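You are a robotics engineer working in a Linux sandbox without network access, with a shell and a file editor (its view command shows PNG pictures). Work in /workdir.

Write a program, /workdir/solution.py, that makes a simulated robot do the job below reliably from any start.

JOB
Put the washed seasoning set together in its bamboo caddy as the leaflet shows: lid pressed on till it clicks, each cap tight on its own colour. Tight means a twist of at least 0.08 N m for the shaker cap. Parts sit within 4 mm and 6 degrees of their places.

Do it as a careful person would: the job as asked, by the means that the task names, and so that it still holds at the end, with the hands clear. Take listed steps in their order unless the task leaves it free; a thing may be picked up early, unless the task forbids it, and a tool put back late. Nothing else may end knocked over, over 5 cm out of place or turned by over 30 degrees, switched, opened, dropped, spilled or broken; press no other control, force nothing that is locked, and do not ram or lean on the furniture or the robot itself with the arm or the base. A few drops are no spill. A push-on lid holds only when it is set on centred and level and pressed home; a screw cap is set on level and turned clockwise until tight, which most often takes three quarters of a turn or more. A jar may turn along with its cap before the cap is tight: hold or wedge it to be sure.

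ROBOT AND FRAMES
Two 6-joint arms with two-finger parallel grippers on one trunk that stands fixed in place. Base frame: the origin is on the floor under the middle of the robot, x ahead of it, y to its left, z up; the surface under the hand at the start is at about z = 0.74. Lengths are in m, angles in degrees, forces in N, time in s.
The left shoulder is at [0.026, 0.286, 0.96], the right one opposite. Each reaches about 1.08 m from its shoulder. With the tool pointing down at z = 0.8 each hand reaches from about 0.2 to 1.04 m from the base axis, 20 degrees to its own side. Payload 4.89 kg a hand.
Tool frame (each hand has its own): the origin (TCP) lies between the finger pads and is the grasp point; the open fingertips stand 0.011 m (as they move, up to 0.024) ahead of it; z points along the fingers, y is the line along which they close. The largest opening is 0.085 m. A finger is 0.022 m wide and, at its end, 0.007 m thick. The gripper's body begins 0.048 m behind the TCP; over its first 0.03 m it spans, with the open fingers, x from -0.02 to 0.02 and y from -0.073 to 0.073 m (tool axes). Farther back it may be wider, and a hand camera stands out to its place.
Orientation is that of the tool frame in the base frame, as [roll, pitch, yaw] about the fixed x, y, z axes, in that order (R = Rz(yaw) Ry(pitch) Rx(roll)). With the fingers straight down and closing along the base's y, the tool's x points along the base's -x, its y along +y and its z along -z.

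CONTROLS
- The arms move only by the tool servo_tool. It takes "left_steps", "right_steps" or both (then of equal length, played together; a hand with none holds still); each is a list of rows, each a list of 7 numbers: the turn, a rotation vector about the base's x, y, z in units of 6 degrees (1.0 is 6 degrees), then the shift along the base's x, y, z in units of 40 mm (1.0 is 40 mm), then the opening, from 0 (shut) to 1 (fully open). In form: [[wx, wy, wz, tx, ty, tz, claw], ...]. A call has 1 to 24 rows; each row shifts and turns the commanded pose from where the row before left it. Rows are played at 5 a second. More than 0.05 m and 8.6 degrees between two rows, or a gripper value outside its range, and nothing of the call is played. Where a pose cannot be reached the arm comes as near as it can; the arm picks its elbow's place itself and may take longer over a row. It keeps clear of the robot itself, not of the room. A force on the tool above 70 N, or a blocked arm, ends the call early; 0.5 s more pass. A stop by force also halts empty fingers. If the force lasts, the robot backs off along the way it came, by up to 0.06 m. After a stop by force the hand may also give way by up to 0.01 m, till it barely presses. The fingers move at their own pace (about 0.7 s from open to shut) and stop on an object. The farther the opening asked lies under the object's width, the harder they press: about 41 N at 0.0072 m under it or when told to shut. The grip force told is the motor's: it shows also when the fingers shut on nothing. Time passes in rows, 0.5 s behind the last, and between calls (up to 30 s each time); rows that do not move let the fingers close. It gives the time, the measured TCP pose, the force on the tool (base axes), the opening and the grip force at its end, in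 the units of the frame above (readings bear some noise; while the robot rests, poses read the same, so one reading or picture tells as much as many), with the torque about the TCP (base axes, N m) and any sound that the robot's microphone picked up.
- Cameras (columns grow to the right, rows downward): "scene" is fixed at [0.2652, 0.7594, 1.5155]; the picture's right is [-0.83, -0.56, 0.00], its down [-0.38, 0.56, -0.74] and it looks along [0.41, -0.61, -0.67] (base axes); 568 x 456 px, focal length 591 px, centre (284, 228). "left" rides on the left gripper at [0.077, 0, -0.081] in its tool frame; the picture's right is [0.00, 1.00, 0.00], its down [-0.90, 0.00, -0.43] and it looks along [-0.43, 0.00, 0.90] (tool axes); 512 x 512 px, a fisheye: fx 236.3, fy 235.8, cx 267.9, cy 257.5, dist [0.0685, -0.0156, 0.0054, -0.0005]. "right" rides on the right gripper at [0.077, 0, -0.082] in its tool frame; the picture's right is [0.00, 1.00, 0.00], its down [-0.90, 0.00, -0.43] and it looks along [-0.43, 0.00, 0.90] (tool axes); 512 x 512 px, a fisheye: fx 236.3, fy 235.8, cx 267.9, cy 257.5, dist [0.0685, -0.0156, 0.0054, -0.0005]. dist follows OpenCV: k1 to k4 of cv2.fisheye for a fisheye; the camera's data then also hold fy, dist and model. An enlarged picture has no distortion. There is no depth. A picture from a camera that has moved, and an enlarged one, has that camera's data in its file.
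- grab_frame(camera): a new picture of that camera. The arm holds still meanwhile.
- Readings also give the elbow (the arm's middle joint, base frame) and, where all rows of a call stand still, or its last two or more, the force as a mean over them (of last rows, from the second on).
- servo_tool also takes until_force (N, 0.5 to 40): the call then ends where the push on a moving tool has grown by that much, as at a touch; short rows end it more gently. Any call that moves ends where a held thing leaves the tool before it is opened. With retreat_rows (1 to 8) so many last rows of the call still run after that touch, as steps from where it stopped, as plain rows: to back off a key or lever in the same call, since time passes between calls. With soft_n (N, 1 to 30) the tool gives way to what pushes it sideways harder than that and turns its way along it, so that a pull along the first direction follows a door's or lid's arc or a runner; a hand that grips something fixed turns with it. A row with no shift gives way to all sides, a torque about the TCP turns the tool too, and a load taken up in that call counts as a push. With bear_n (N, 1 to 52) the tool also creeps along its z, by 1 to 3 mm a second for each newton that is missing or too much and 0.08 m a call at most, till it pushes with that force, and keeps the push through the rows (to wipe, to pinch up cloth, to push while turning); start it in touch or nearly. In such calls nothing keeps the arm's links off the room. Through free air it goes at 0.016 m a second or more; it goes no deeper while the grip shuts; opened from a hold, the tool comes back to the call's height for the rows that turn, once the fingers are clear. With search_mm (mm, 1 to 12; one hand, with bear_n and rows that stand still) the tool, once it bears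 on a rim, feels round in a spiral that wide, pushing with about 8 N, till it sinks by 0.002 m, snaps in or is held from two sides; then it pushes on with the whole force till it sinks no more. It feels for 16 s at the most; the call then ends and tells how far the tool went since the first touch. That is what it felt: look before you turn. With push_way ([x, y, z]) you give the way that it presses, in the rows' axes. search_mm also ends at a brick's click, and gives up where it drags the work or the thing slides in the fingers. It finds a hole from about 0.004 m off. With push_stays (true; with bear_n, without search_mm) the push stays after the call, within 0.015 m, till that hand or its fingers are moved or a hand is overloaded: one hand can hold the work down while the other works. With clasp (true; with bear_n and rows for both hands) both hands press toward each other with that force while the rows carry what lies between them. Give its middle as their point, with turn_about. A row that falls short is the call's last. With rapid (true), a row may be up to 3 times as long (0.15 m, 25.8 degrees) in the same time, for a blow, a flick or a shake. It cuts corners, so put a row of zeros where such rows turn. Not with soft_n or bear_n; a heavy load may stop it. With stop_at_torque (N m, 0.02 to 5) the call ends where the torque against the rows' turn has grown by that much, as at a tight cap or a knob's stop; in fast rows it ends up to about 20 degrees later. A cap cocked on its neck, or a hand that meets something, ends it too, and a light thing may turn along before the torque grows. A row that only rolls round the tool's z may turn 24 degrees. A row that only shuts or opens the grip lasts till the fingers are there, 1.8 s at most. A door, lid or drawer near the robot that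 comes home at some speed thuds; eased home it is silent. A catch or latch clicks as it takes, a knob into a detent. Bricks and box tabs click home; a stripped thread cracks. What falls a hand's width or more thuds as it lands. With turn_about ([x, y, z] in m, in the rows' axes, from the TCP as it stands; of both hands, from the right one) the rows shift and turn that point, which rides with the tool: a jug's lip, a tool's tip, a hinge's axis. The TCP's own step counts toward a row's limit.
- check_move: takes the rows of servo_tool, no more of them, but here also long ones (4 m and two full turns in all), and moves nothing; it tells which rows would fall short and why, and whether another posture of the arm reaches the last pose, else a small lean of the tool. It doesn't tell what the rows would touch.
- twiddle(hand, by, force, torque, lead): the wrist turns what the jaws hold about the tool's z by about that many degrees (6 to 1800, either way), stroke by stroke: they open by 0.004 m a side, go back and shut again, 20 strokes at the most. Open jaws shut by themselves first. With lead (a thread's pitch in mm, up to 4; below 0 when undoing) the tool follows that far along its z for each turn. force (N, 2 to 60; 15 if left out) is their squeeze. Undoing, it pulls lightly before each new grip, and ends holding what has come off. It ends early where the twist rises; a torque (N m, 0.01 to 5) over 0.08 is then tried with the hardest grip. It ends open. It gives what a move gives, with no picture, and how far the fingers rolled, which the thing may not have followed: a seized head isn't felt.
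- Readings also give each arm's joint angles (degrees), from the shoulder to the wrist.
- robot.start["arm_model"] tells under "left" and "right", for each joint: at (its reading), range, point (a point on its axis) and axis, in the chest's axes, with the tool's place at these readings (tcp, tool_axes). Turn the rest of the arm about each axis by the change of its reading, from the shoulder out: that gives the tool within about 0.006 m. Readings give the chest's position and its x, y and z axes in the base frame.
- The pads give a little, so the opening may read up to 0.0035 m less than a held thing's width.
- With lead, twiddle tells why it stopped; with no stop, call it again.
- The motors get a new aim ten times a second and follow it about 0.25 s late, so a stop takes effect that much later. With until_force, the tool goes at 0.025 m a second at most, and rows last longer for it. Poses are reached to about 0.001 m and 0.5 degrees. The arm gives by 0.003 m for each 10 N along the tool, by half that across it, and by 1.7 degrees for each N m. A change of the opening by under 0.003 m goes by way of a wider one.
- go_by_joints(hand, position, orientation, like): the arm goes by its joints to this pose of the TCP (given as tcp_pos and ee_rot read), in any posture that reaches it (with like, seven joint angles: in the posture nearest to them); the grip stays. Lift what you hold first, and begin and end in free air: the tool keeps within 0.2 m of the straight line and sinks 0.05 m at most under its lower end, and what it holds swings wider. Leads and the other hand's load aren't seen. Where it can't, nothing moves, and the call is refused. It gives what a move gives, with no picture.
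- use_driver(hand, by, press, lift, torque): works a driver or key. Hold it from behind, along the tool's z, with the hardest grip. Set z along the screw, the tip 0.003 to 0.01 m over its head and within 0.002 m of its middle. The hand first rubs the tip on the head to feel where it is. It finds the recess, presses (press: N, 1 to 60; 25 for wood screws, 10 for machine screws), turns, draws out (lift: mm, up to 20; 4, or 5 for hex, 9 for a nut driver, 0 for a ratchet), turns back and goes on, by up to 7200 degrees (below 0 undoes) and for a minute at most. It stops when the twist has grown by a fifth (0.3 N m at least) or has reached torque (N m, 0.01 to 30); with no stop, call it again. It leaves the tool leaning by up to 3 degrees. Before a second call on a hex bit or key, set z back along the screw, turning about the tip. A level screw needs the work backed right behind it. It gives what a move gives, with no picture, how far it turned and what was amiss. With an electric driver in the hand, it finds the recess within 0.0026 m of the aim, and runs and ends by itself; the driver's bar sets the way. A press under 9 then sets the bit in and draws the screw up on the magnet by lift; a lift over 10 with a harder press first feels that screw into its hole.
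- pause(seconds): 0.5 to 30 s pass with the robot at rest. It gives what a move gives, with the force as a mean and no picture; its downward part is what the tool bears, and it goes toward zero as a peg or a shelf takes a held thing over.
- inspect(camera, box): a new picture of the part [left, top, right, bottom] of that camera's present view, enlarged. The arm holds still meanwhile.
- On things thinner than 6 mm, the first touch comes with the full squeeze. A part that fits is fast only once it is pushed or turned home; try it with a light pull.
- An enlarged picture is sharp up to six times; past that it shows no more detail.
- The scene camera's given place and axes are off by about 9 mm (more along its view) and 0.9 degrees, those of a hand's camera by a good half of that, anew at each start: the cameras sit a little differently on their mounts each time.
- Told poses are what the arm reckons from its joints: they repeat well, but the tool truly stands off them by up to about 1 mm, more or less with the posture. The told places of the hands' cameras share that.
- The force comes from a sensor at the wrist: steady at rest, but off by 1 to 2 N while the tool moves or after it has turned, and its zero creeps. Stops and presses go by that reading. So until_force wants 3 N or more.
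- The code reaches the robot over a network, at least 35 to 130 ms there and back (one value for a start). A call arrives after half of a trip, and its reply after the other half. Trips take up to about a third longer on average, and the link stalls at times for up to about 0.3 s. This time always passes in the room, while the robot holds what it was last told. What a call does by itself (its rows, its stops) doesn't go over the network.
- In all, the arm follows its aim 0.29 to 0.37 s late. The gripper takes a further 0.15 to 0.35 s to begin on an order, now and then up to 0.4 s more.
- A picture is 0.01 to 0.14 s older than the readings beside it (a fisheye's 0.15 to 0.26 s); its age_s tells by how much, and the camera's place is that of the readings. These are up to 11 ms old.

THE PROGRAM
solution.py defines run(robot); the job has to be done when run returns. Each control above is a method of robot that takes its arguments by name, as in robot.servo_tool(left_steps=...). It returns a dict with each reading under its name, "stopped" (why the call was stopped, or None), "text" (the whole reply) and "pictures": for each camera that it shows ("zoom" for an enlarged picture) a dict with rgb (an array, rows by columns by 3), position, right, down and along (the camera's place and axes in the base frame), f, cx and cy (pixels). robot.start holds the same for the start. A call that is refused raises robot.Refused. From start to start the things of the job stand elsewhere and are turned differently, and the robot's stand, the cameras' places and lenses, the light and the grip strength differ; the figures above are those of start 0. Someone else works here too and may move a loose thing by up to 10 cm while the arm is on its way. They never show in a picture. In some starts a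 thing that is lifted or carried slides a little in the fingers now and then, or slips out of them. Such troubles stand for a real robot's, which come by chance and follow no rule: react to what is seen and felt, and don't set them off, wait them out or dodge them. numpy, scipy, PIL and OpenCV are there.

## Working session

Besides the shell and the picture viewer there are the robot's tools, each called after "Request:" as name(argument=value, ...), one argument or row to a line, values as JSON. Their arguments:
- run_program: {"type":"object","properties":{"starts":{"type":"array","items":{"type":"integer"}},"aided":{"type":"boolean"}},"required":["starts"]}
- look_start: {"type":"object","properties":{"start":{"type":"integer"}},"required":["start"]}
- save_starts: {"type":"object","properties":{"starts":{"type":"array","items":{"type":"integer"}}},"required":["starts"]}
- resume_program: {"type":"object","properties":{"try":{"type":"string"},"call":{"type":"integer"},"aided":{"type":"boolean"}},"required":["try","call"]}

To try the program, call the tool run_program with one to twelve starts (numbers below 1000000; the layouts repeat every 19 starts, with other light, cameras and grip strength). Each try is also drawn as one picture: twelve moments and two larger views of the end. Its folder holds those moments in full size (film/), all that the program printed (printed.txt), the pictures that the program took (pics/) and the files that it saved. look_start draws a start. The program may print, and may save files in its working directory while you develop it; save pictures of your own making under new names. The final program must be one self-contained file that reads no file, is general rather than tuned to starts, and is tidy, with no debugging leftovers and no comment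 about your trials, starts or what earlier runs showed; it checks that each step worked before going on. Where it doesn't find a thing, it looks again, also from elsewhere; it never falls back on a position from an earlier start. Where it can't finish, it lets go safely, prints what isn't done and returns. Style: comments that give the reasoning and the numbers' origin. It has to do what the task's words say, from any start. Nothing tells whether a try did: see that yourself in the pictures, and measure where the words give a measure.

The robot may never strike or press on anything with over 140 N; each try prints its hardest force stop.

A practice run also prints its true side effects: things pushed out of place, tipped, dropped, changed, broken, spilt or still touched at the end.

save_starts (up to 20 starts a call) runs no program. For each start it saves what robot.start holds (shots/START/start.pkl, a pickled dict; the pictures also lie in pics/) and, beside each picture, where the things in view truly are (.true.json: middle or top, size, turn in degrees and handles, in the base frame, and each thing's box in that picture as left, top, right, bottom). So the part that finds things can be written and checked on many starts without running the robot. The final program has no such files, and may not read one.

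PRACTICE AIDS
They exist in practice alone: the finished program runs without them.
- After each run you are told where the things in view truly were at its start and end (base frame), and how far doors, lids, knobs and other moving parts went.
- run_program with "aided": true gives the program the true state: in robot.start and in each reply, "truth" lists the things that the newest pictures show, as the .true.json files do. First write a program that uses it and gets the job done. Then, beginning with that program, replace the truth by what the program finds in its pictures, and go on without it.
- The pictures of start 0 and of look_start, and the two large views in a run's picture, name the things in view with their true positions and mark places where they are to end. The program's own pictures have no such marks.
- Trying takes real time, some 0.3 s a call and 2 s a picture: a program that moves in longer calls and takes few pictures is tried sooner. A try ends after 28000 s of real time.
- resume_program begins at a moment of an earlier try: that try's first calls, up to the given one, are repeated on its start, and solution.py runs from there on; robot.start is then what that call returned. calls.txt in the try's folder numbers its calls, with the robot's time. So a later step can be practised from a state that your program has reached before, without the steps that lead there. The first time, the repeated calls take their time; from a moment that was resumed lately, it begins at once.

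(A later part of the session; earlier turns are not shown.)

View /workdir/v/a.png

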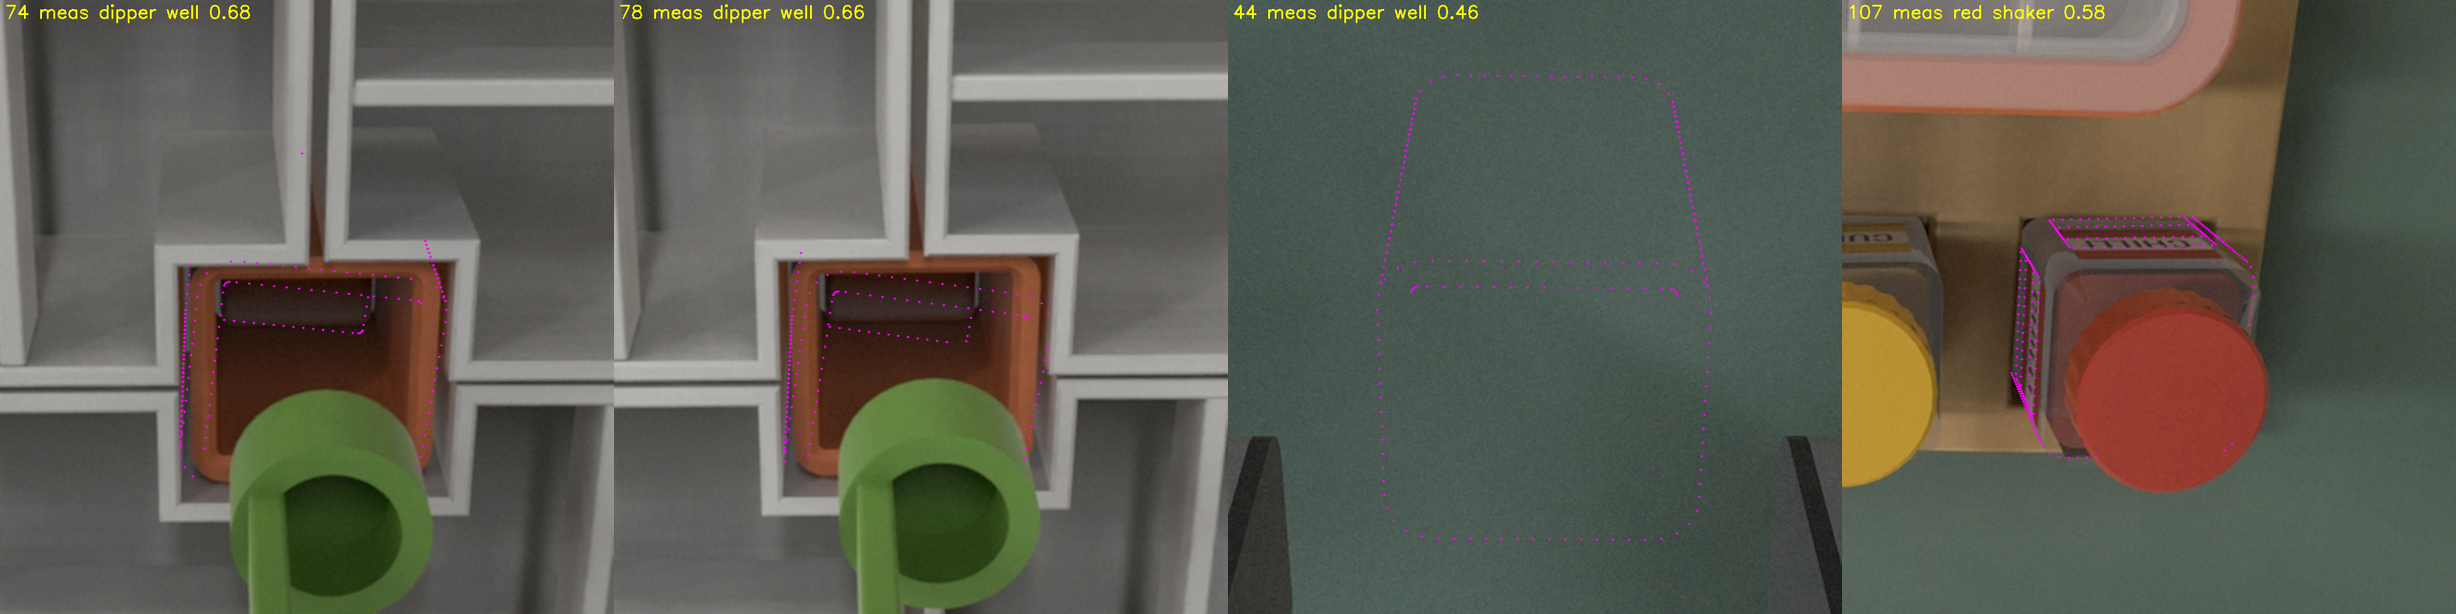

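```bash
cd /workdir && wc -l src/*.py && cat src/a_head.py src/b_shape.py src/c_parts.py
```

```text
   93 src/a_head.py
   92 src/b_shape.py
  290 src/c_parts.py
  116 src/d_view.py
  190 src/e_find.py
  178 src/f_arm.py
  188 src/g_plan.py
  205 src/h_scene.py
  327 src/i_job.py
   57 src/z_dev.py
 1736 total
"""Assembles the seasoning set in its bamboo caddy."""

import collections
import contextlib
import functools
import itertools
from dataclasses import dataclass, replace

import cv2
import numpy as np
from scipy.optimize import least_squares
from scipy.spatial.transform import Rotation

MM = 0.001
UP = np.array([0.0, 0.0, 1.0])
HANDS = ("left", "right")


# ---------------------------------------------------------------- poses (4 x 4 matrices)

def shift(x=0.0, y=0.0, z=0.0):
    pose = np.eye(4)
    pose[:3, 3] = x, y, z
    return pose


def turn(axis, degrees):
    i, j = {"x": (1, 2), "y": (2, 0), "z": (0, 1)}[axis]
    cos, sin = np.cos(np.radians(degrees)), np.sin(np.radians(degrees))
    pose = np.eye(4)
    pose[i, i], pose[i, j], pose[j, i], pose[j, j] = cos, -sin, sin, cos
    return pose


def upright(x, y, z, yaw):
    return shift(x, y, z) @ turn("z", yaw)


def swung(pose, centre, degrees):
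    """The pose turned about the plumb line through a point."""
    return shift(*centre) @ turn("z", degrees) @ shift(*-centre) @ pose


def inverse(pose):
    back = np.eye(4)
    back[:3, :3] = pose[:3, :3].T
    back[:3, 3] = -pose[:3, 3] @ pose[:3, :3]
    return back


def carry(pose, points):
    """Points given in a frame, as seen from that frame's parent."""
    return np.asarray(points) @ pose[:3, :3].T + pose[:3, 3]


def nudged(pose, change):
    """The pose shifted by change[:3] and turned on the spot by the rotation vector change[3:]."""
    new = pose.copy()
    new[:3, :3] = cv2.Rodrigues(np.array(change[3:], float))[0] @ pose[:3, :3]
    new[:3, 3] += change[:3]
    return new


def change_between(old, new):
    spin = Rotation.from_matrix(new[:3, :3] @ old[:3, :3].T).as_rotvec()
    return np.r_[new[:3, 3] - old[:3, 3], spin]


def yaw_of(pose):
    return np.degrees(np.arctan2(pose[1, 0] - pose[0, 1], pose[0, 0] + pose[1, 1]))


def tilt_of(pose):
    return np.degrees(np.arccos(np.clip(pose[2, 2], -1, 1)))


def wrapped(degrees, period=360.0):
    return (degrees + period / 2) % period - period / 2


def length(vectors):
    return np.linalg.norm(vectors, axis=-1)


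def unit(vectors):
    return vectors / (length(vectors)[..., None] + 1e-15)


def apart(one, other):
    """Horizontal distance between two poses."""
    return length(one[:2, 3] - other[:2, 3])


# ---------------------------------------------------------------- shapes

def oblong(width, depth, corner, z, x=0.0, y=0.0):
    """A ring of points, anticlockwise, round a rectangle with rounded corners."""
    points = []
    for quarter, (sx, sy) in enumerate([(1, 1), (-1, 1), (-1, -1), (1, -1)]):
        for angle in np.radians(90 * quarter + np.linspace(0, 90, 5 if corner else 1)):
            points.append([x + sx * (width / 2 - corner) + corner * np.cos(angle),
                           y + sy * (depth / 2 - corner) + corner * np.sin(angle), z])
    return np.array(points)


def square(width, corner, z, x=0.0, y=0.0):
    return oblong(width, width, corner, z, x, y)


def circle(width, z, x=0.0, y=0.0, corners=36):
    angles = np.linspace(0, 2 * np.pi, corners, endpoint=False)
    return np.c_[x + width / 2 * np.cos(angles), y + width / 2 * np.sin(angles), np.full(corners, z)]


def closed(*rings):
    """A skin over these rings, with both ends shut."""
    first, last = (np.tile(ring.mean(axis=0), (len(ring), 1)) for ring in (rings[0], rings[-1]))
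    return [first, *rings, last]


def tube(*rings):
    """A skin over these rings that runs back into itself."""
    return [*rings, *rings[:2]]


class Shape:
    """A thing's surface, given in mm: it tells which of its edges an eye sees and what it hides.

    A skin is a list of rings, from the bottom up the outside and down the inside. Clear skins
    hide nothing. A mark is a printed outline, anticlockwise as seen from outside.
    """

    def __init__(self, solid=(), clear=(), marks=(), spacing=2.0, clear_spacing=2.0):
        edges, triangles = [], []
        for rings, opaque in [(r, True) for r in solid] + [(r, False) for r in clear]:
            here = np.array(rings) * MM
            ahead = np.roll(here, -1, axis=1)
            faces = unit(np.cross(ahead[1:] - here[:-1], here[1:] - ahead[:-1]))
            edges.append((here[1:-1], ahead[1:-1], faces[:-1], faces[1:], opaque))
            edges.append((here[:-1], here[1:], np.roll(faces, 1, axis=1), faces, opaque))
            if opaque:
                triangles.append(np.stack([here[:-1], ahead[:-1], ahead[1:]], 2).reshape(-1, 3, 3))
                triangles.append(np.stack([here[:-1], ahead[1:], here[1:]], 2).reshape(-1, 3, 3))
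        for outline in marks:
            here = np.array(outline) * MM
            face = np.tile(unit(np.cross(here[1] - here[0], here[2] - here[1])), (len(here), 1))
            edges.append((here, np.roll(here, -1, axis=0), face, face, None))

        samples = []
        for *columns, opaque in edges:
            for start, end, one, other in zip(*(c.reshape(-1, 3) for c in columns)):
                fold = one @ other
                if length(end - start) < 0.05 * MM or (fold > 0.9999 and opaque is not None):
                    continue
                # A fold of over 60 degrees shows by its shading; a chamfer only as an outline.
                shows = opaque is None or (opaque and fold < 0.5)
                count = max(1, round(length(end - start) / MM / (clear_spacing if opaque is False else spacing)))
                for share in (np.arange(count) + 0.5) / count:
                    samples.append([*(start + share * (end - start)), *unit(end - start), *one, *other, shows])
        samples = np.array(samples)
        self.points, self.tangents = samples[:, 0:3], samples[:, 3:6]
        self.faces, self.shows = samples[:, 6:12].reshape(-1, 2, 3), samples[:, 12] > 0
        triangles = np.concatenate(triangles) if triangles else np.zeros((0, 3, 3))
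        area = length(np.cross(triangles[:, 1] - triangles[:, 0], triangles[:, 2] - triangles[:, 0]))
        self.triangles = triangles[area > 1e-9]

    def hides(self, eye, points):
        """Which points lie behind the solid skins, for an eye; all in the shape's frame."""
        rays = np.float32(points - eye)
        a, b, c = (self.triangles - eye).transpose(1, 0, 2)
        volume = np.sum(np.cross(a, b) * c, axis=1)
        a, b, c, volume = (v[volume < -1e-13] for v in (a, b, c, volume))
        # Each ray as a sum of the rays to a triangle's corners: it passes through the triangle
        # if all three shares are positive, and ends behind it if they add up to more than one.
        shares = [rays @ np.float32(np.cross(p, q).T / volume) for p, q in ((b, c), (c, a), (a, b))]
        beyond = np.float32(1 + 0.4 * MM / length(rays))[:, None]
        return np.any((shares[0] > 0) & (shares[1] > 0) & (shares[2] > 0) & (sum(shares) > beyond), axis=1)

    def edges_seen(self, eye):
        """Indices of the edge points that show to an eye, which is given in the shape's frame."""
        facing = np.einsum("nfk,nk->nf", self.faces, eye - self.points) > 0
        seen = np.flatnonzero((facing[:, 0] != facing[:, 1]) | (self.shows & facing[:, 0]))
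        return seen[~self.hides(eye, self.points[seen])]


# ---------------------------------------------------------------- the set and the hand
# Sizes are in mm, measured on the parts. Each part's frame lies in the middle of its foot, z up.

TABLE = 0.74
TUB_POCKET = -36.4       # along the caddy's x, which points from the tub to the shakers
SHAKER_POCKETS = 85.6
POCKET_FLOOR = 8.0
CUP_BAR = 1.8            # a cup's cross bar lies this far off its middle
# The leaflet's view from above has the tub on the left, green in front and red at the back.
POCKET_OF = {"green": -64.0, "yellow": 0.0, "red": 64.0}


def caddy_shape():
    width, depth, top, split = 238.9, 195.9, 23.5, 50.0
    skins = [[oblong(width - 2, depth - 2, 0, 0), oblong(width - 1, depth - 1, 0, 0),
              oblong(width, depth, 0, top), oblong(width - 1, depth - 1, 0, top)]]
    # The top is cut into one field for each pocket. The pockets' floors lie in shadow and are left out.
    fields = [(oblong(width / 2 + split, depth, 0, top, (split - width / 2) / 2), 142.8, TUB_POCKET, 0.0)]
    for y in POCKET_OF.values():
        border = oblong(width / 2 - split, depth / 3, 0, top, (split + width / 2) / 2, np.sign(y) * depth / 3)
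        fields.append((border, 44.0, SHAKER_POCKETS, y))
    for border, size, x, y in fields:
        skins.append([border, square(size, 0, top, x, y), square(size, 0, POCKET_FLOOR, x, y)])
    return Shape(skins, spacing=3)


def tub_shape():
    boss = closed(square(21.2, 1.5, 4.4), square(21.2, 1.5, 9), square(19.2, 0.5, 10))
    wall = tube(square(140.4, 15.9, 4), square(140.4, 15.9, 71.8), square(135.2, 13.3, 71.8), square(134.6, 13, 3.3))
    floor = closed(square(138.4, 15, 0), square(140.4, 15.9, 4))
    # The white boss is the one strong feature, so it gets as many points as the faint walls.
    return Shape([boss], [wall, floor], spacing=0.6, clear_spacing=7)


def well_shape():
    return Shape([tube(square(29.5, 4.2, 0), square(29.5, 4.2, 46), square(25.2, 1.5, 46),
                       square(23.6, 0.7, 45.2), square(23.6, 0.7, 0))], spacing=1.5)


def cup_shape():
    def ring(inset, z):
        """The notch for the well is at -x, -y, the round corner opposite."""
        half, notch = 32.55 - inset, inset - 17.45
        corner = square(2 * half, 12.7 - inset, z)[:5]
        return np.r_[corner, [[-half, half, z], [-half, notch, z], [notch, notch, z],
                              [notch, -half, z], [half, -half, z]]]

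    bar = closed(oblong(62, 3, 0, 28, y=CUP_BAR), oblong(62, 3, 0, 48, y=CUP_BAR))
    return Shape([closed(ring(1, 0), ring(0, 3), ring(0, 49.8), ring(2.3, 49.8), ring(2.3, 2)), bar])


def dipper_shape():
    bowl = closed(circle(20, 0), circle(20, 14), circle(14, 14), circle(14, 2))
    handle = closed(oblong(3.2, 9.7, 0, 10, 6.45), oblong(3.2, 9.7, 0, 59.8, 6.45))
    return Shape([bowl, handle], spacing=1.2)


def frame_shape():
    return Shape([tube(square(133, 12.5, 0), square(134, 13, 6), square(144.4, 18, 6), square(144.4, 18, 9),
                       square(142.4, 17, 10), square(124.5, 8.2, 10), square(124.5, 8.2, 0))], spacing=3)


def lid_shape():
    knob = closed(circle(28, 10.5), circle(28, 31), circle(24, 33))
    plate = closed(square(140.1, 15.7, 7), square(140.1, 15.7, 10))
    skirt = tube(square(120.5, 8.5, 0), square(123, 8.7, 2.5), square(123, 8.7, 7.2),
                 square(117.2, 6, 7.2), square(117.2, 6, 0))
    return Shape([knob], [plate, skirt], spacing=1.2, clear_spacing=6)


def shaker_shape():
    neck = closed(circle(29.9, 67.7), circle(29.9, 79.4), circle(26.9, 80.9))
    glass = closed(square(39.5, 5, 0), square(42, 5.5, 3), square(42, 5.5, 62.4), square(33, 5.5, 67.7))
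    marks = [circle(2.6, 81.05, x, y, corners=8) for x, y, _ in circle(14.1, 0, corners=6)]
    # A label with a white band on each of the four sides.
    for side, (low, high) in itertools.product((0, 90, 180, 270), ((21.2, 53.2), (30.7, 43.7))):
        corners = [[21.15, -15.1, low], [21.15, 15.1, low], [21.15, 15.1, high], [21.15, -15.1, high]]
        marks.append(carry(turn("z", side), corners))
    return Shape([neck, glass], marks=marks)


def cap_shape():
    return Shape([closed(circle(37.3, 0, corners=60), circle(37.1, 15.9, corners=60),
                         circle(35.1, 16.9, corners=60))])


def leaflet_shape():
    return Shape([closed(oblong(4, 430, 0, 0), oblong(4, 430, 0, 306))], spacing=6)


PAD_HALF_WIDTH = 11.0
FULLY_OPEN = 85.0
DOWN = turn("y", 180)


def fingertip(opening):
    """How far the tips stand ahead of the TCP (mm): each finger swings on a 57.5 mm link."""
    return np.sqrt(57.5 ** 2 - (opening / 2 - 5.5) ** 2) - 33.2


def hand_skins(opening):
    """The gripper at this opening (mm), as slabs along the tool's x."""
    def slab(outline, front, back, side=1):
        outline = cv2.convexHull(np.float32(outline) * np.float32([side, 1]))[:, 0]
        return closed(*(np.c_[np.full(len(outline), x), outline] for x in (back, front)))

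    def link(*joints):
        return np.concatenate([circle(14.5, 0, y, z, corners=8)[:, :2] for y, z in joints])

    y, z = opening / 2, fingertip(opening)
    swing = np.radians(40 - 6.8) - np.arcsin((y - 5.5) / 57.5)
    crank = 30.6 + 31.7 * np.cos(swing), -83.5 + 31.7 * np.sin(swing)
    knuckle, heel = (y + 7.7, z - 44.5), (y + 25.7, z - 51)
    finger = [([(y, z), (y + 7.5, z), (y + 7.5, z - 38), (y, z - 38)], PAD_HALF_WIDTH + 0.3),
              ([(y + 7, z - 3), (y + 12, z - 4), (y + 15, z - 15), (y + 15, z - 45), (y + 7, z - 45)], 7.5),
              (link(knuckle, heel), 14), (link(knuckle, (13.2, -77.5)), 19), (link(heel, crank), 19)]
    skins = [slab(outline, half, -half, side) for outline, half in finger for side in (1, -1)]
    return skins + [slab([(-20, -62), (20, -62), (42, -80), (42, -100), (-42, -100), (-42, -80)], 24, -24)]


@functools.lru_cache(maxsize=None)
def hand_shape(opening):
    return Shape(hand_skins(opening), spacing=5)


@functools.lru_cache(maxsize=None)
def hand_points(opening):
    """Points all over the gripper, its camera and the wrist, for clearance checks."""
    camera = [square(36, 8, z, 82) for z in (-76, -94, -112)]
    cable_box = [square(30, 5, z, -42) for z in (-85, -125)]
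    wrist = [circle(84, z, corners=16) for z in range(-100, -301, -25)]
    return np.r_[hand_shape(opening).points, np.concatenate(camera + cable_box + wrist) * MM]


@dataclass(frozen=True)
class Grip:
    """A way to pinch an upright part from above (mm and degrees, in the part's frame)."""
    width: float
    low: float              # the fingers reach down to here ...
    top: float              # ... on faces that end here
    gap: float              # room at each pad while the fingers are open
    every: int              # the grip repeats round the part at this angle
    x: float = 0.0          # the spot between the pads
    y: float = 0.0
    yaw: float = 0.0        # at 0 the fingers close along the part's y
    leans: tuple = (-45, 45)    # about the closing line, which keeps the pads flat on the faces
    cost: float = 0.0       # how much less it is liked, in degrees of lean
    seating: bool = True    # False: only good enough to set the part down elsewhere on the table

    @property
    def depth(self):
        """How far the part can slide down before it is out of the fingers (m)."""
        return (self.top - self.low) * MM


@dataclass(frozen=True)
class Patch:
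    """Seen from above, a thing shows this colour between two radii at about this height (mm)."""
    colour: str             # None: the colour of the single part
    inner: float
    outer: float
    height: float


@dataclass(frozen=True, eq=False)
class Kind:
    """What things of one sort have in common."""
    shape: Shape
    blocks: tuple           # room taken: (width, depth, corner radius, height, wall or None) in mm
    period: int             # it looks the same after this turn; 0 if it is round
    patch: Patch = None
    grips: tuple = ()
    paint: tuple = ()       # spots that tell its colour: poses whose z points out of the surface

    @property
    def height(self):
        return max(block[3] for block in self.blocks) * MM

    def hull(self):
        return np.concatenate([oblong(w, d, r, z) for w, d, r, h, _ in self.blocks for z in (0, h)]) * MM

    def radius(self):
        return length(self.hull[:, :2]).max()

    def alike(self, pose):
        """All poses in which it looks the same as in this one."""
        return [pose @ turn("z", yaw) for yaw in range(0, 360, self.period or 15)]

    def nearest_alike(self, pose, wanted):
        """Of the poses in which it looks the same, the one that is turned most like `wanted`."""
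        yaw = yaw_of(inverse(pose) @ wanted)
        return pose @ turn("z", yaw - wrapped(yaw, self.period) if self.period else yaw)


LABEL_SPOTS = tuple(turn("z", side) @ shift(21.15 * MM, y * MM, z * MM) @ turn("y", 90)
                    for side in (0, 90, 180, 270) for y in (-10, -5, 0, 5, 10) for z in (26, 48.5))
CAP_SPOTS = tuple(shift(*point * MM) for point in circle(20, 16.9, corners=12))

CADDY = Kind(caddy_shape(), ((239, 196, 0, 24, None),), 360, Patch("bamboo", 0, 110, 24))
LEAFLET = Kind(leaflet_shape(), ((4, 430, 0, 306, None),), 360)
TUB = Kind(tub_shape(), ((140.4, 140.4, 16, 72, 2.7),), 90, Patch("white", 0, 11, 10),
           (Grip(2.7, 44, 72, 7, 90, y=68.8, leans=(-30, 30)),))
WELL = Kind(well_shape(), ((29.5, 29.5, 4, 46, None),), 90, Patch("orange", 0, 19, 25),
            (Grip(29.5, 29, 46, 5, 90),))
CUP = Kind(cup_shape(), ((65, 65, 0, 50, None),), 360, Patch("white", 0, 38, 30),
           (Grip(3, 32, 48, 4, 360, y=CUP_BAR, leans=(-35, 35)),
            Grip(2.3, 33, 50, 4, 180, y=31.4, leans=(-15, 15), cost=8),
            Grip(65, 28, 50, 5, 90, cost=4)))
DIPPER = Kind(dipper_shape(), ((20, 20, 10, 60, None),), 360, Patch("lime", 0, 11, 12),
              (Grip(3.2, 48.5, 60, 5, 360, x=6.45, yaw=90, leans=(-15, 15)),
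               Grip(3.2, 36, 56, 5, 360, x=6.45, yaw=90, leans=(-45, 20)),
               Grip(3.2, 36, 56, 5, 360, x=6.45, yaw=90, leans=(25, 45), seating=False),    # the fingers hide it
               Grip(9.7, 36, 56, 5, 360, x=6.45, cost=8)))
FRAME = Kind(frame_shape(), ((144.4, 144.4, 18, 10, 10),), 90, Patch("orange", 63, 82, 8),
             (Grip(10, 1.5, 10, 4, 90, y=67.2, leans=(-20, 20)),))
LID = Kind(lid_shape(), ((140, 140, 16, 10, None), (28, 28, 14, 33, None)), 90, Patch("orange", 0, 15, 26),
           (Grip(28, 13, 31, 7, 15, leans=(-35, 35)),))
SHAKER = Kind(shaker_shape(), ((42, 42, 5, 66, None), (30, 30, 15, 81, None)), 90, Patch("white", 0, 15, 78),
              (Grip(42, 45, 62, 4.5, 90), Grip(30, 68.5, 80, 5, 15, leans=(-30, 30), cost=12)), LABEL_SPOTS)
CAP = Kind(cap_shape(), ((37, 37, 18.5, 17, None),), 0, Patch(None, 0, 19, 12),
           (Grip(37, 3, 16, 5, 15, leans=(-40, 40)),), CAP_SPOTS)


@dataclass(eq=False)
class Thing:
    name: str
    kind: Kind
    base: "Thing" = None        # what it sits in or on in the finished set
    seats: tuple = ()           # its right poses in that thing's frame
    depth: float = 0.0          # how far above its seat it can first touch anything (m)
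    proud: float = 0.0          # how far above its seat it rests until it is pressed or screwed home (m)
    colour: str = None
    pose: np.ndarray = None     # where it was last seen
    found: bool = False         # False while it has to be looked for
    seated: bool = False
    mishaps: tuple = ()         # the hand's poses on it with which something went wrong

    @property
    def hull(self):
        return carry(self.pose, self.kind.hull)

    def distance(self, points):
        """From each point to the room that the thing takes; negative inside it."""
        local = carry(inverse(self.pose), points) / MM
        nearest = np.inf
        for width, depth, corner, height, wall in self.kind.blocks:
            beyond = np.abs(local[..., :2]) - [width / 2 - corner, depth / 2 - corner]
            aside = length(np.maximum(beyond, 0)) + np.minimum(beyond.max(axis=-1), 0) - corner
            if wall:
                aside = np.abs(aside + wall / 2) - wall / 2
            above = np.abs(local[..., 2] - height / 2) - height / 2
            outside = np.hypot(np.maximum(aside, 0), np.maximum(above, 0))
            nearest = np.minimum(nearest, outside + np.minimum(np.maximum(aside, above), 0))
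        return nearest * MM

    @property
    def home(self):
        """Its place in the finished set."""
        return self.base.home @ self.seats[0] if self.base else self.pose

    def rests_at(self, goal, high=0.0, aside=3 * MM):
        """Whether it is at that pose, or up to `high` above it, by a stricter rule than the job's 4 mm and 6 degrees."""
        off = inverse(goal) @ self.kind.nearest_alike(self.pose, goal)
        return (length(off[:2, 3]) < aside and -3 * MM < off[2, 3] < high + 3 * MM
                and tilt_of(off) < 3 and abs(yaw_of(off)) < 5)


def leaflet_steps(caddy):
    """The parts in the leaflet's order, with their seats."""
    def at(x, y, z):
        return (shift(x * MM, y * MM, z * MM),)

    tub = Thing("tub", TUB, caddy, at(TUB_POCKET, 0, POCKET_FLOOR), 16 * MM)
    well = Thing("dipper well", WELL, tub, at(0, 0, 4), 68 * MM)
    # 33.6 mm shares out the 5 mm that two cups leave in the tub between its walls and the middle.
    corners = tuple(turn("z", yaw) @ at(33.6, 33.6, 4.3)[0] for yaw in (0, 90, 180, 270))
    cups = [Thing("corner cup", CUP, tub, corners, 68 * MM) for _ in corners]
    # The well is an open tube, so the dipper stands on the tub's boss, its handle toward the shakers.
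    dipper = Thing("dipper", DIPPER, well, at(0, 0, 6), 44 * MM)
    frame = Thing("seal frame", FRAME, tub, at(0, 0, 66), 6 * MM)
    lid = Thing("lid", LID, frame, at(0, 0, 3.3), 7 * MM, proud=2 * MM)
    shakers = [Thing(f"{colour} shaker", SHAKER, caddy, at(SHAKER_POCKETS, y, POCKET_FLOOR), 16 * MM, colour=colour)
               for colour, y in POCKET_OF.items()]
    caps = [Thing(f"{shaker.colour} cap", CAP, shaker, at(0, 0, 68.7), 12 * MM, proud=4 * MM, colour=shaker.colour)
            for shaker in shakers]
    return [tub, well, *cups, dipper, frame, lid, *shakers, *caps]
```

```bash
cd /workdir && cat src/i_job.py
```

```text
# ---------------------------------------------------------------- the job

TIGHT = 0.15        # N m: the 0.08 asked for, with room for the sensor's noise of 0.03
PITCH = 2.7 * MM
PUSH_DOWN = {"push_way": [0, 0, -1], "may_stop": True}


class Job(Scene):
    def __init__(self, robot):
        super().__init__(robot)
        self.area = None        # the table between the parts' first places, where one may be set down
        self.missed = 0         # how often the part in the hand has failed to go down

    def assemble(self):
        """Does the next step that is due, again and again. After a trouble it backs off and looks anew."""
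        troubles = collections.Counter()
        while True:
            part = next((part for part in self.parts if not part.seated), None)
            try:
                self.find_missing()
                if self.area is None:
                    self.area = cv2.convexHull(np.float32([each.pose[:2, 3] for each in self.parts]))[:, 0]
                if part:
                    self.bring(part)
                elif self.review():
                    return
            except Trouble as trouble:
                print(f"Trouble: {trouble}.")
                note("TROUBLE", trouble)  #dev
                self.back_off()
            troubles[part] += 1
            if troubles[part] > 10:
                raise GiveUp("ten tries at one step have failed")

    def bring(self, part):
        """Carries a part to its seat and fastens it, or sets it down on the way to take it anew."""
        thing = self.carried.thing if self.carried else part
        others = self.others(thing)
        goals = free_seats(self.arms, thing, others) if thing is part and self.missed < 2 else []
        transfer = plan(self.arms, thing, goals, others, self.area, self.carried)
        if transfer is None:
            raise GiveUp(f"no hand can bring the {thing.name} to its place")
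        note("PLAN", thing.name, transfer.arm.side, transfer.grasp.lean, transfer.grasp.grip.width, transfer.seat is not None, round(transfer.cost))  #dev
        if not transfer.arm.calibrated:
            self.calibrate(transfer.arm)
        # A lid or cap that is on already is only fastened: lifting it might lift what it sits on.
        arrived = transfer.arrived
        if not self.carried:
            self.take(transfer)
        self.carried = transfer
        if not arrived:
            self.line_up(transfer)
            self.lower(transfer)
        if transfer.seat is not None and thing.proud:
            self.grip_fully(transfer)
            (self.press_home if thing.kind is LID else self.screw_on)(transfer)
        self.let_go(transfer)
        self.check_rest(transfer)

    def take(self, transfer):
        thing, arm, grasp = transfer.thing, transfer.arm, transfer.grasp
        clear = shift(z=self.lift_clear(thing, thing.pose @ grasp.tool, grasp))
        arm.claw = grasp.opened
        self.travel(arm, shift(z=0.012) @ clear @ thing.pose @ grasp.tool)
        self.check_around(arm, thing.pose[:3, 3], [thing])
        self.confirm(arm, thing)
        tool = thing.pose @ grasp.tool
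        if not arm.reaches(tool) or crowding(tool, grasp.opened, self.others(thing)) == np.inf:
            raise Trouble(f"the {thing.name} needs another grasp")
        arm.move(clear @ tool)
        if arm.feel(tool, 5):
            thing.mishaps += (grasp.tool,)
            raise Trouble(f"the fingers met something at the {thing.name}")
        arm.set_claw(0)
        note("grip", round(arm.opening, 1), arm.readings[arm.side + "_grip_force"], arm.force)  #dev
        if not arm.grips(grasp.grip.width):
            arm.set_claw(max(grasp.opened, arm.opening + 8))
            thing.mishaps += (grasp.tool,)
            raise Trouble(f"the fingers missed the {thing.name}")
        transfer.grasp = replace(grasp, tool=inverse(thing.pose) @ arm.pose)

    @staticmethod
    def lift_clear(thing, tool, grasp):
        """How far the open hand has to rise from this pose till it is 5 mm above the thing."""
        return thing.hull[:, 2].max() - carry(tool, hand_points(grasp.opened))[:, 2].min() + 5 * MM

    def measure_load(self, transfer):
        """Sees how the part lies in the fingers. It mostly slides straight down, but may also drift and pivot."""
        thing, arm, grasp = transfer.thing, transfer.arm, transfer.grasp
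        if not arm.grips(grasp.grip.width):
            raise Trouble(f"the {thing.name} has slipped out")
        points = thing.kind.shape.points
        points = carry(arm.pose @ inverse(grasp.tool), points[length(points) < 0.095])
        all_the_way = np.arange(-5 * MM, grasp.grip.depth + 5 * MM, 5 * MM)
        best = None, 0.0
        for slides, drift, pivot in (([0], 0.5 + abs(grasp.lean) / 30, 0.7), (all_the_way, 2, 3), (all_the_way, 7, 15)):
            margin = (drift + 3) * MM * np.r_[np.eye(3), -np.eye(3)]
            view = arm.look(np.concatenate([points + way for way in (*margin, -slides[-1] * UP)]))
            closing = view.tool[:3, 1]
            axes = np.c_[np.cross(closing, UP), closing, UP]
            pads = carry(view.tool, [0, 0, (fingertip(grasp.grip.width) - 8) * MM])
            spins = axes * np.radians([0.5 + pivot / 4, pivot, 0.7])
            fits = []
            for slid in slides:
                guess = shift(z=-slid) @ view.tool @ inverse(grasp.tool)
                give = np.block([[axes * [drift, 0.8, 3] * MM, np.cross(spins.T, guess[:3, 3] - pads).T],
                                 [np.zeros((3, 3)), spins]])
                fits.append(fit(view, thing.kind.shape, guess, give, (5 + 1.5 * drift) * MM))
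            pose, share = best_of(fits)
            thing.pose = view.tool @ inverse(grasp.tool)  #dev
            show("held", thing, view, pose, share)  #dev
            if share > best[1] + 0.1:
                best = inverse(thing.kind.nearest_alike(pose, guess)) @ view.tool, share
            if best[1] > 0.75:
                break
        if best[1] > FOUND:
            transfer.grasp = replace(grasp, tool=best[0])
            thing.pose = arm.pose @ inverse(best[0])
        elif transfer.seat is not None:
            self.miss(transfer, "can't be made out in the hand")

    def miss(self, transfer, what):
        self.missed += 1
        transfer.thing.mishaps += (transfer.grasp.tool,)
        raise Trouble(f"the {transfer.thing.name} {what}")

    def line_up(self, transfer):
        """Carries a part over its goal. One camera sees both from there, so most of its errors cancel."""
        thing, arm, seat = transfer.thing, transfer.arm, transfer.seat
        entry = 0.0 if seat is None else thing.depth
        hover = entry + max(0.02, transfer.grasp.grip.depth + 5 * MM)
        arm.rise(0.02, 0.008)
        self.travel(arm, shift(z=hover) @ transfer.goal @ transfer.grasp.tool)
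        self.measure_load(transfer)
        if seat is None:
            self.check_around(arm, transfer.goal[:3, 3], [thing])
        else:
            self.confirm(arm, thing.base, transfer.goal[:3, 3])
            transfer.goal = thing.base.pose @ seat
        tool = transfer.goal @ transfer.grasp.tool
        change = change_between(arm.aim, tool)
        if length(change[:2]) > 0.015 or length(change[3:]) > np.radians(6) or not arm.reaches(tool):
            raise Trouble(f"the {thing.name} has to be lined up anew")
        arm.move(shift(z=entry + 0.01) @ tool)

    def lower(self, transfer):
        """Lowers a part till it touches. If it is caught on a rim, it hops round that spot in a spiral 2 mm wide."""
        thing, arm = transfer.thing, transfer.arm
        for hop in range(12):
            goal = shift(*carry(turn("z", 137.5 * hop), [0.65 * MM * np.sqrt(hop), 0, 0])) @ transfer.goal
            if hop:
                arm.move(shift(z=thing.pose[2, 3] - goal[2, 3] + 5 * MM) @ goal @ transfer.grasp.tool)
            touched = arm.feel(shift(z=-8 * MM) @ goal @ transfer.grasp.tool)
            thing.pose = arm.pose @ inverse(transfer.grasp.tool)
            note("down", hop, touched, _d(goal, thing.pose), arm.force)  #dev
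            # On the bare table there is nothing to be caught on.
            down = transfer.seat is None or replace(transfer, goal=goal).arrived
            if not down:
                # It may be down all the same, if it has slid in the fingers meanwhile.
                self.measure_load(transfer)
                down = replace(transfer, goal=goal).arrived
            if touched and down:
                thing.pose = transfer.goal
                return
            if not touched or thing.pose[2, 3] > goal[2, 3] + thing.depth + 3 * MM:
                break
        self.miss(transfer, "does not go down to its place")

    def let_go(self, transfer):
        thing, arm, grasp = transfer.thing, transfer.arm, transfer.grasp
        arm.set_claw(grasp.opened)
        self.carried, self.missed = None, 0
        arm.rise(self.lift_clear(thing, arm.pose, grasp) + 0.025)
        arm.settle()

    def check_rest(self, transfer):
        """Sees where a part has come to rest, and whether that is its seat."""
        thing, arm, seat = transfer.thing, transfer.arm, transfer.seat
        pose = self.measure(arm, thing, slack(2, 2, 1.5, 3))
        if pose is None:
            self.lose(thing)
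        thing.pose, level = pose, upright(*pose[:2, 3], transfer.goal[2, 3], yaw_of(pose))
        if thing.rests_at(level):
            thing.pose = level
        if seat is None:
            return
        if not thing.rests_at(transfer.goal):
            self.confirm(arm, thing.base, pose[:3, 3])      # it may have given way
        if not thing.rests_at(thing.base.pose @ seat):
            raise Trouble(f"the {thing.name} doesn't sit right")
        thing.pose, thing.seated = thing.kind.nearest_alike(thing.pose, thing.base.pose), True

    @staticmethod
    def grip_fully(transfer):
        """A lid or cap that has slid in the fingers is taken at full depth again before it is fastened."""
        arm, grasp = transfer.arm, transfer.grasp
        slid = carry(grasp.tool, hand_points(grasp.grip.width))[:, 2].min() - grasp.grip.low * MM
        note("slid", round(slid / MM, 1))  #dev
        if slid > 2.5 * MM:
            arm.set_claw(grasp.opened)
            arm.feel(shift(z=-slid) @ arm.aim)
            arm.set_claw(0)
            transfer.grasp = replace(grasp, tool=shift(z=-slid) @ grasp.tool)

    def press_home(self, transfer):
        """Presses the lid down by its knob until it is heard to snap, which takes under 20 N."""
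        arm = transfer.arm
        for force in (26, 38, 50):
            heard = arm.play([arm.aim] * 8, bear_n=force, **PUSH_DOWN)["text"]
            note("press", force, arm.pose[:3, 3], arm.force)  #dev
            snapped = "snap" in heard or "click" in heard
            if snapped:
                break
        # The push outlasts the call, so it is eased off before the fingers open.
        arm.play([arm.aim] * 6, bear_n=1, **PUSH_DOWN)
        arm.aim = arm.pose
        if not snapped:
            self.miss(transfer, "did not click")

    def screw_on(self, transfer):
        """Turns a cap down its thread till it is tight. Its square pocket keeps the shaker from turning along."""
        thing, arm, grasp = transfer.thing, transfer.arm, transfer.grasp
        centre, others = (arm.aim @ inverse(grasp.tool))[:3, 3], self.others(thing)
        # The hand runs 0.5 mm ahead of the thread, which presses the cap on with 2 N.
        height, turned = arm.aim[2, 3] - 0.5 * MM, 0.0

        def way(step):
            return stroke(arm, arm.aim, grasp.opened, centre, step, others)

        def tighten(step, rows, torque):
            """Turns on clockwise; tells whether the twist has stopped it."""
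            nonlocal turned
            before, angles = arm.aim, step * np.arange(1, rows + 1)
            sunk = np.maximum(0, before[2, 3] - height + np.minimum(PITCH * (turned + angles) / 360, thing.proud))
            poses = [shift(z=-down) @ swung(before, centre, -angle) for angle, down in zip(angles, sunk)]
            stopped = arm.play(poses, may_stop=True, stop_at_torque=float(torque))["stopped"]
            turned -= np.degrees(change_between(before, arm.aim)[5])
            note("screw", round(turned), ((arm.pose[:3, 3] - [*centre[:2], height]) / MM).round(1), arm.force, arm.twist, round(arm.opening, 1))  #dev
            if stopped and "torque" not in stopped:
                raise Trouble(stopped)
            return bool(stopped)

        at_rest, firm = arm.twist, 0
        while turned < 2 * THREAD:
            if firm or len(way(-STROKE_STEP)) < 3:
                arm.set_claw(grasp.opened)
                arm.play([arm.aim, *way(STROKE_STEP)])
                at_rest = arm.twist
                arm.set_claw(0)
                note("regrip", arm.force, at_rest, arm.twist)  #dev
                if not arm.grips(grasp.grip.width) or len(way(-STROKE_STEP)) < 3:
                    raise Trouble(f"the {thing.name} can't be turned on with this grip")
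            # Two rows of each stroke are kept back. A stop lets the twist go, so it counts only
            # if a slow turn through these 15 degrees meets the twist again.
            rows = min(len(way(-STROKE_STEP)) - 2, 22)
            held = tighten(STROKE_STEP, rows, np.clip(TIGHT - (arm.twist - at_rest), 0.07, TIGHT)) and tighten(1.5, 10, TIGHT)
            firm = firm + 1 if held else 0
            # Short of the thread's end, it has to hold with three grips in a row.
            if firm >= (1 if turned > 0.85 * THREAD else 3):
                # The shaker has turned by 4 degrees into its pocket's walls; this sets it straight again.
                arm.play([swung(arm.aim, centre, angle) for angle in (2, 4)])
                return
        raise Trouble(f"the {thing.name} does not get tight")

    def back_off(self):
        """After a trouble: lets go of a part that is down or lost, and lifts the hands straight up out of the work."""
        if self.carried and not self.carried.arm.grips(self.carried.grasp.grip.width):
            self.carried.thing.found = False
        if self.carried and (self.carried.arrived or not self.carried.thing.found):
            with contextlib.suppress(Trouble):
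                self.carried.arm.set_claw(self.carried.grasp.opened)
            self.carried, self.missed = None, 0
        for arm in self.arms:
            lift = TABLE + 0.17 - arm.aim[2, 3]
            if lift > 0:
                with contextlib.suppress(Trouble):
                    arm.rise(lift)
                    arm.settle()
        if self.carried:
            self.carried.thing.pose = self.carried.arm.pose @ inverse(self.carried.grasp.tool)

    def review(self):
        """A last look at the parts that show from outside. One that two views miss at its place is due again."""
        doubtful = {part: None for part in self.parts if part.kind in (LID, SHAKER, CAP)}
        for aside in (0.0, -0.12):
            arm, before = self.look_down(*self.caddy.pose[:2, 3] + [0, aside]), self.caddy.pose
            self.confirm(arm, self.caddy)
            for part in self.parts:
                part.pose = self.caddy.pose @ inverse(before) @ part.pose
            for part in list(doubtful):
                doubtful[part] = pose = self.measure(arm, part, slack(2, 1, 1, 3))
                if pose is not None and replace(part, pose=pose).rests_at(part.home, aside=4 * MM):
                    del doubtful[part]
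                note("review", part.name, pose is not None and _d(part.home, part.kind.nearest_alike(pose, part.home)))  #dev
            if not doubtful:
                return True
        for part, pose in doubtful.items():
            part.seated, part.found, part.pose = False, pose is not None, part.pose if pose is None else pose
        return False

    def leave(self):
        """Sets down what a hand still holds and takes both hands away."""
        try:
            if self.carried:
                self.bring(None)
        except (Trouble, GiveUp):
            self.back_off()
        with contextlib.suppress(Trouble):
            if self.carried:
                # No free place is to be had: it goes gently onto whatever lies below.
                arm = self.carried.arm
                arm.feel(shift(z=TABLE - arm.aim[2, 3]) @ arm.aim)
                self.let_go(self.carried)
        for arm in self.arms:
            with contextlib.suppress(Trouble):
                self.park(arm)


def run(robot):
    job = Job(robot)
    _STATE["job"] = job  #dev
    try:
        job.assemble()
    except GiveUp as reason:
        undone = ", ".join(part.name for part in job.parts if not part.seated)
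        print(f"Stopped, since {reason}. Not in place: {undone or 'nothing'}.")
    job.leave()
```

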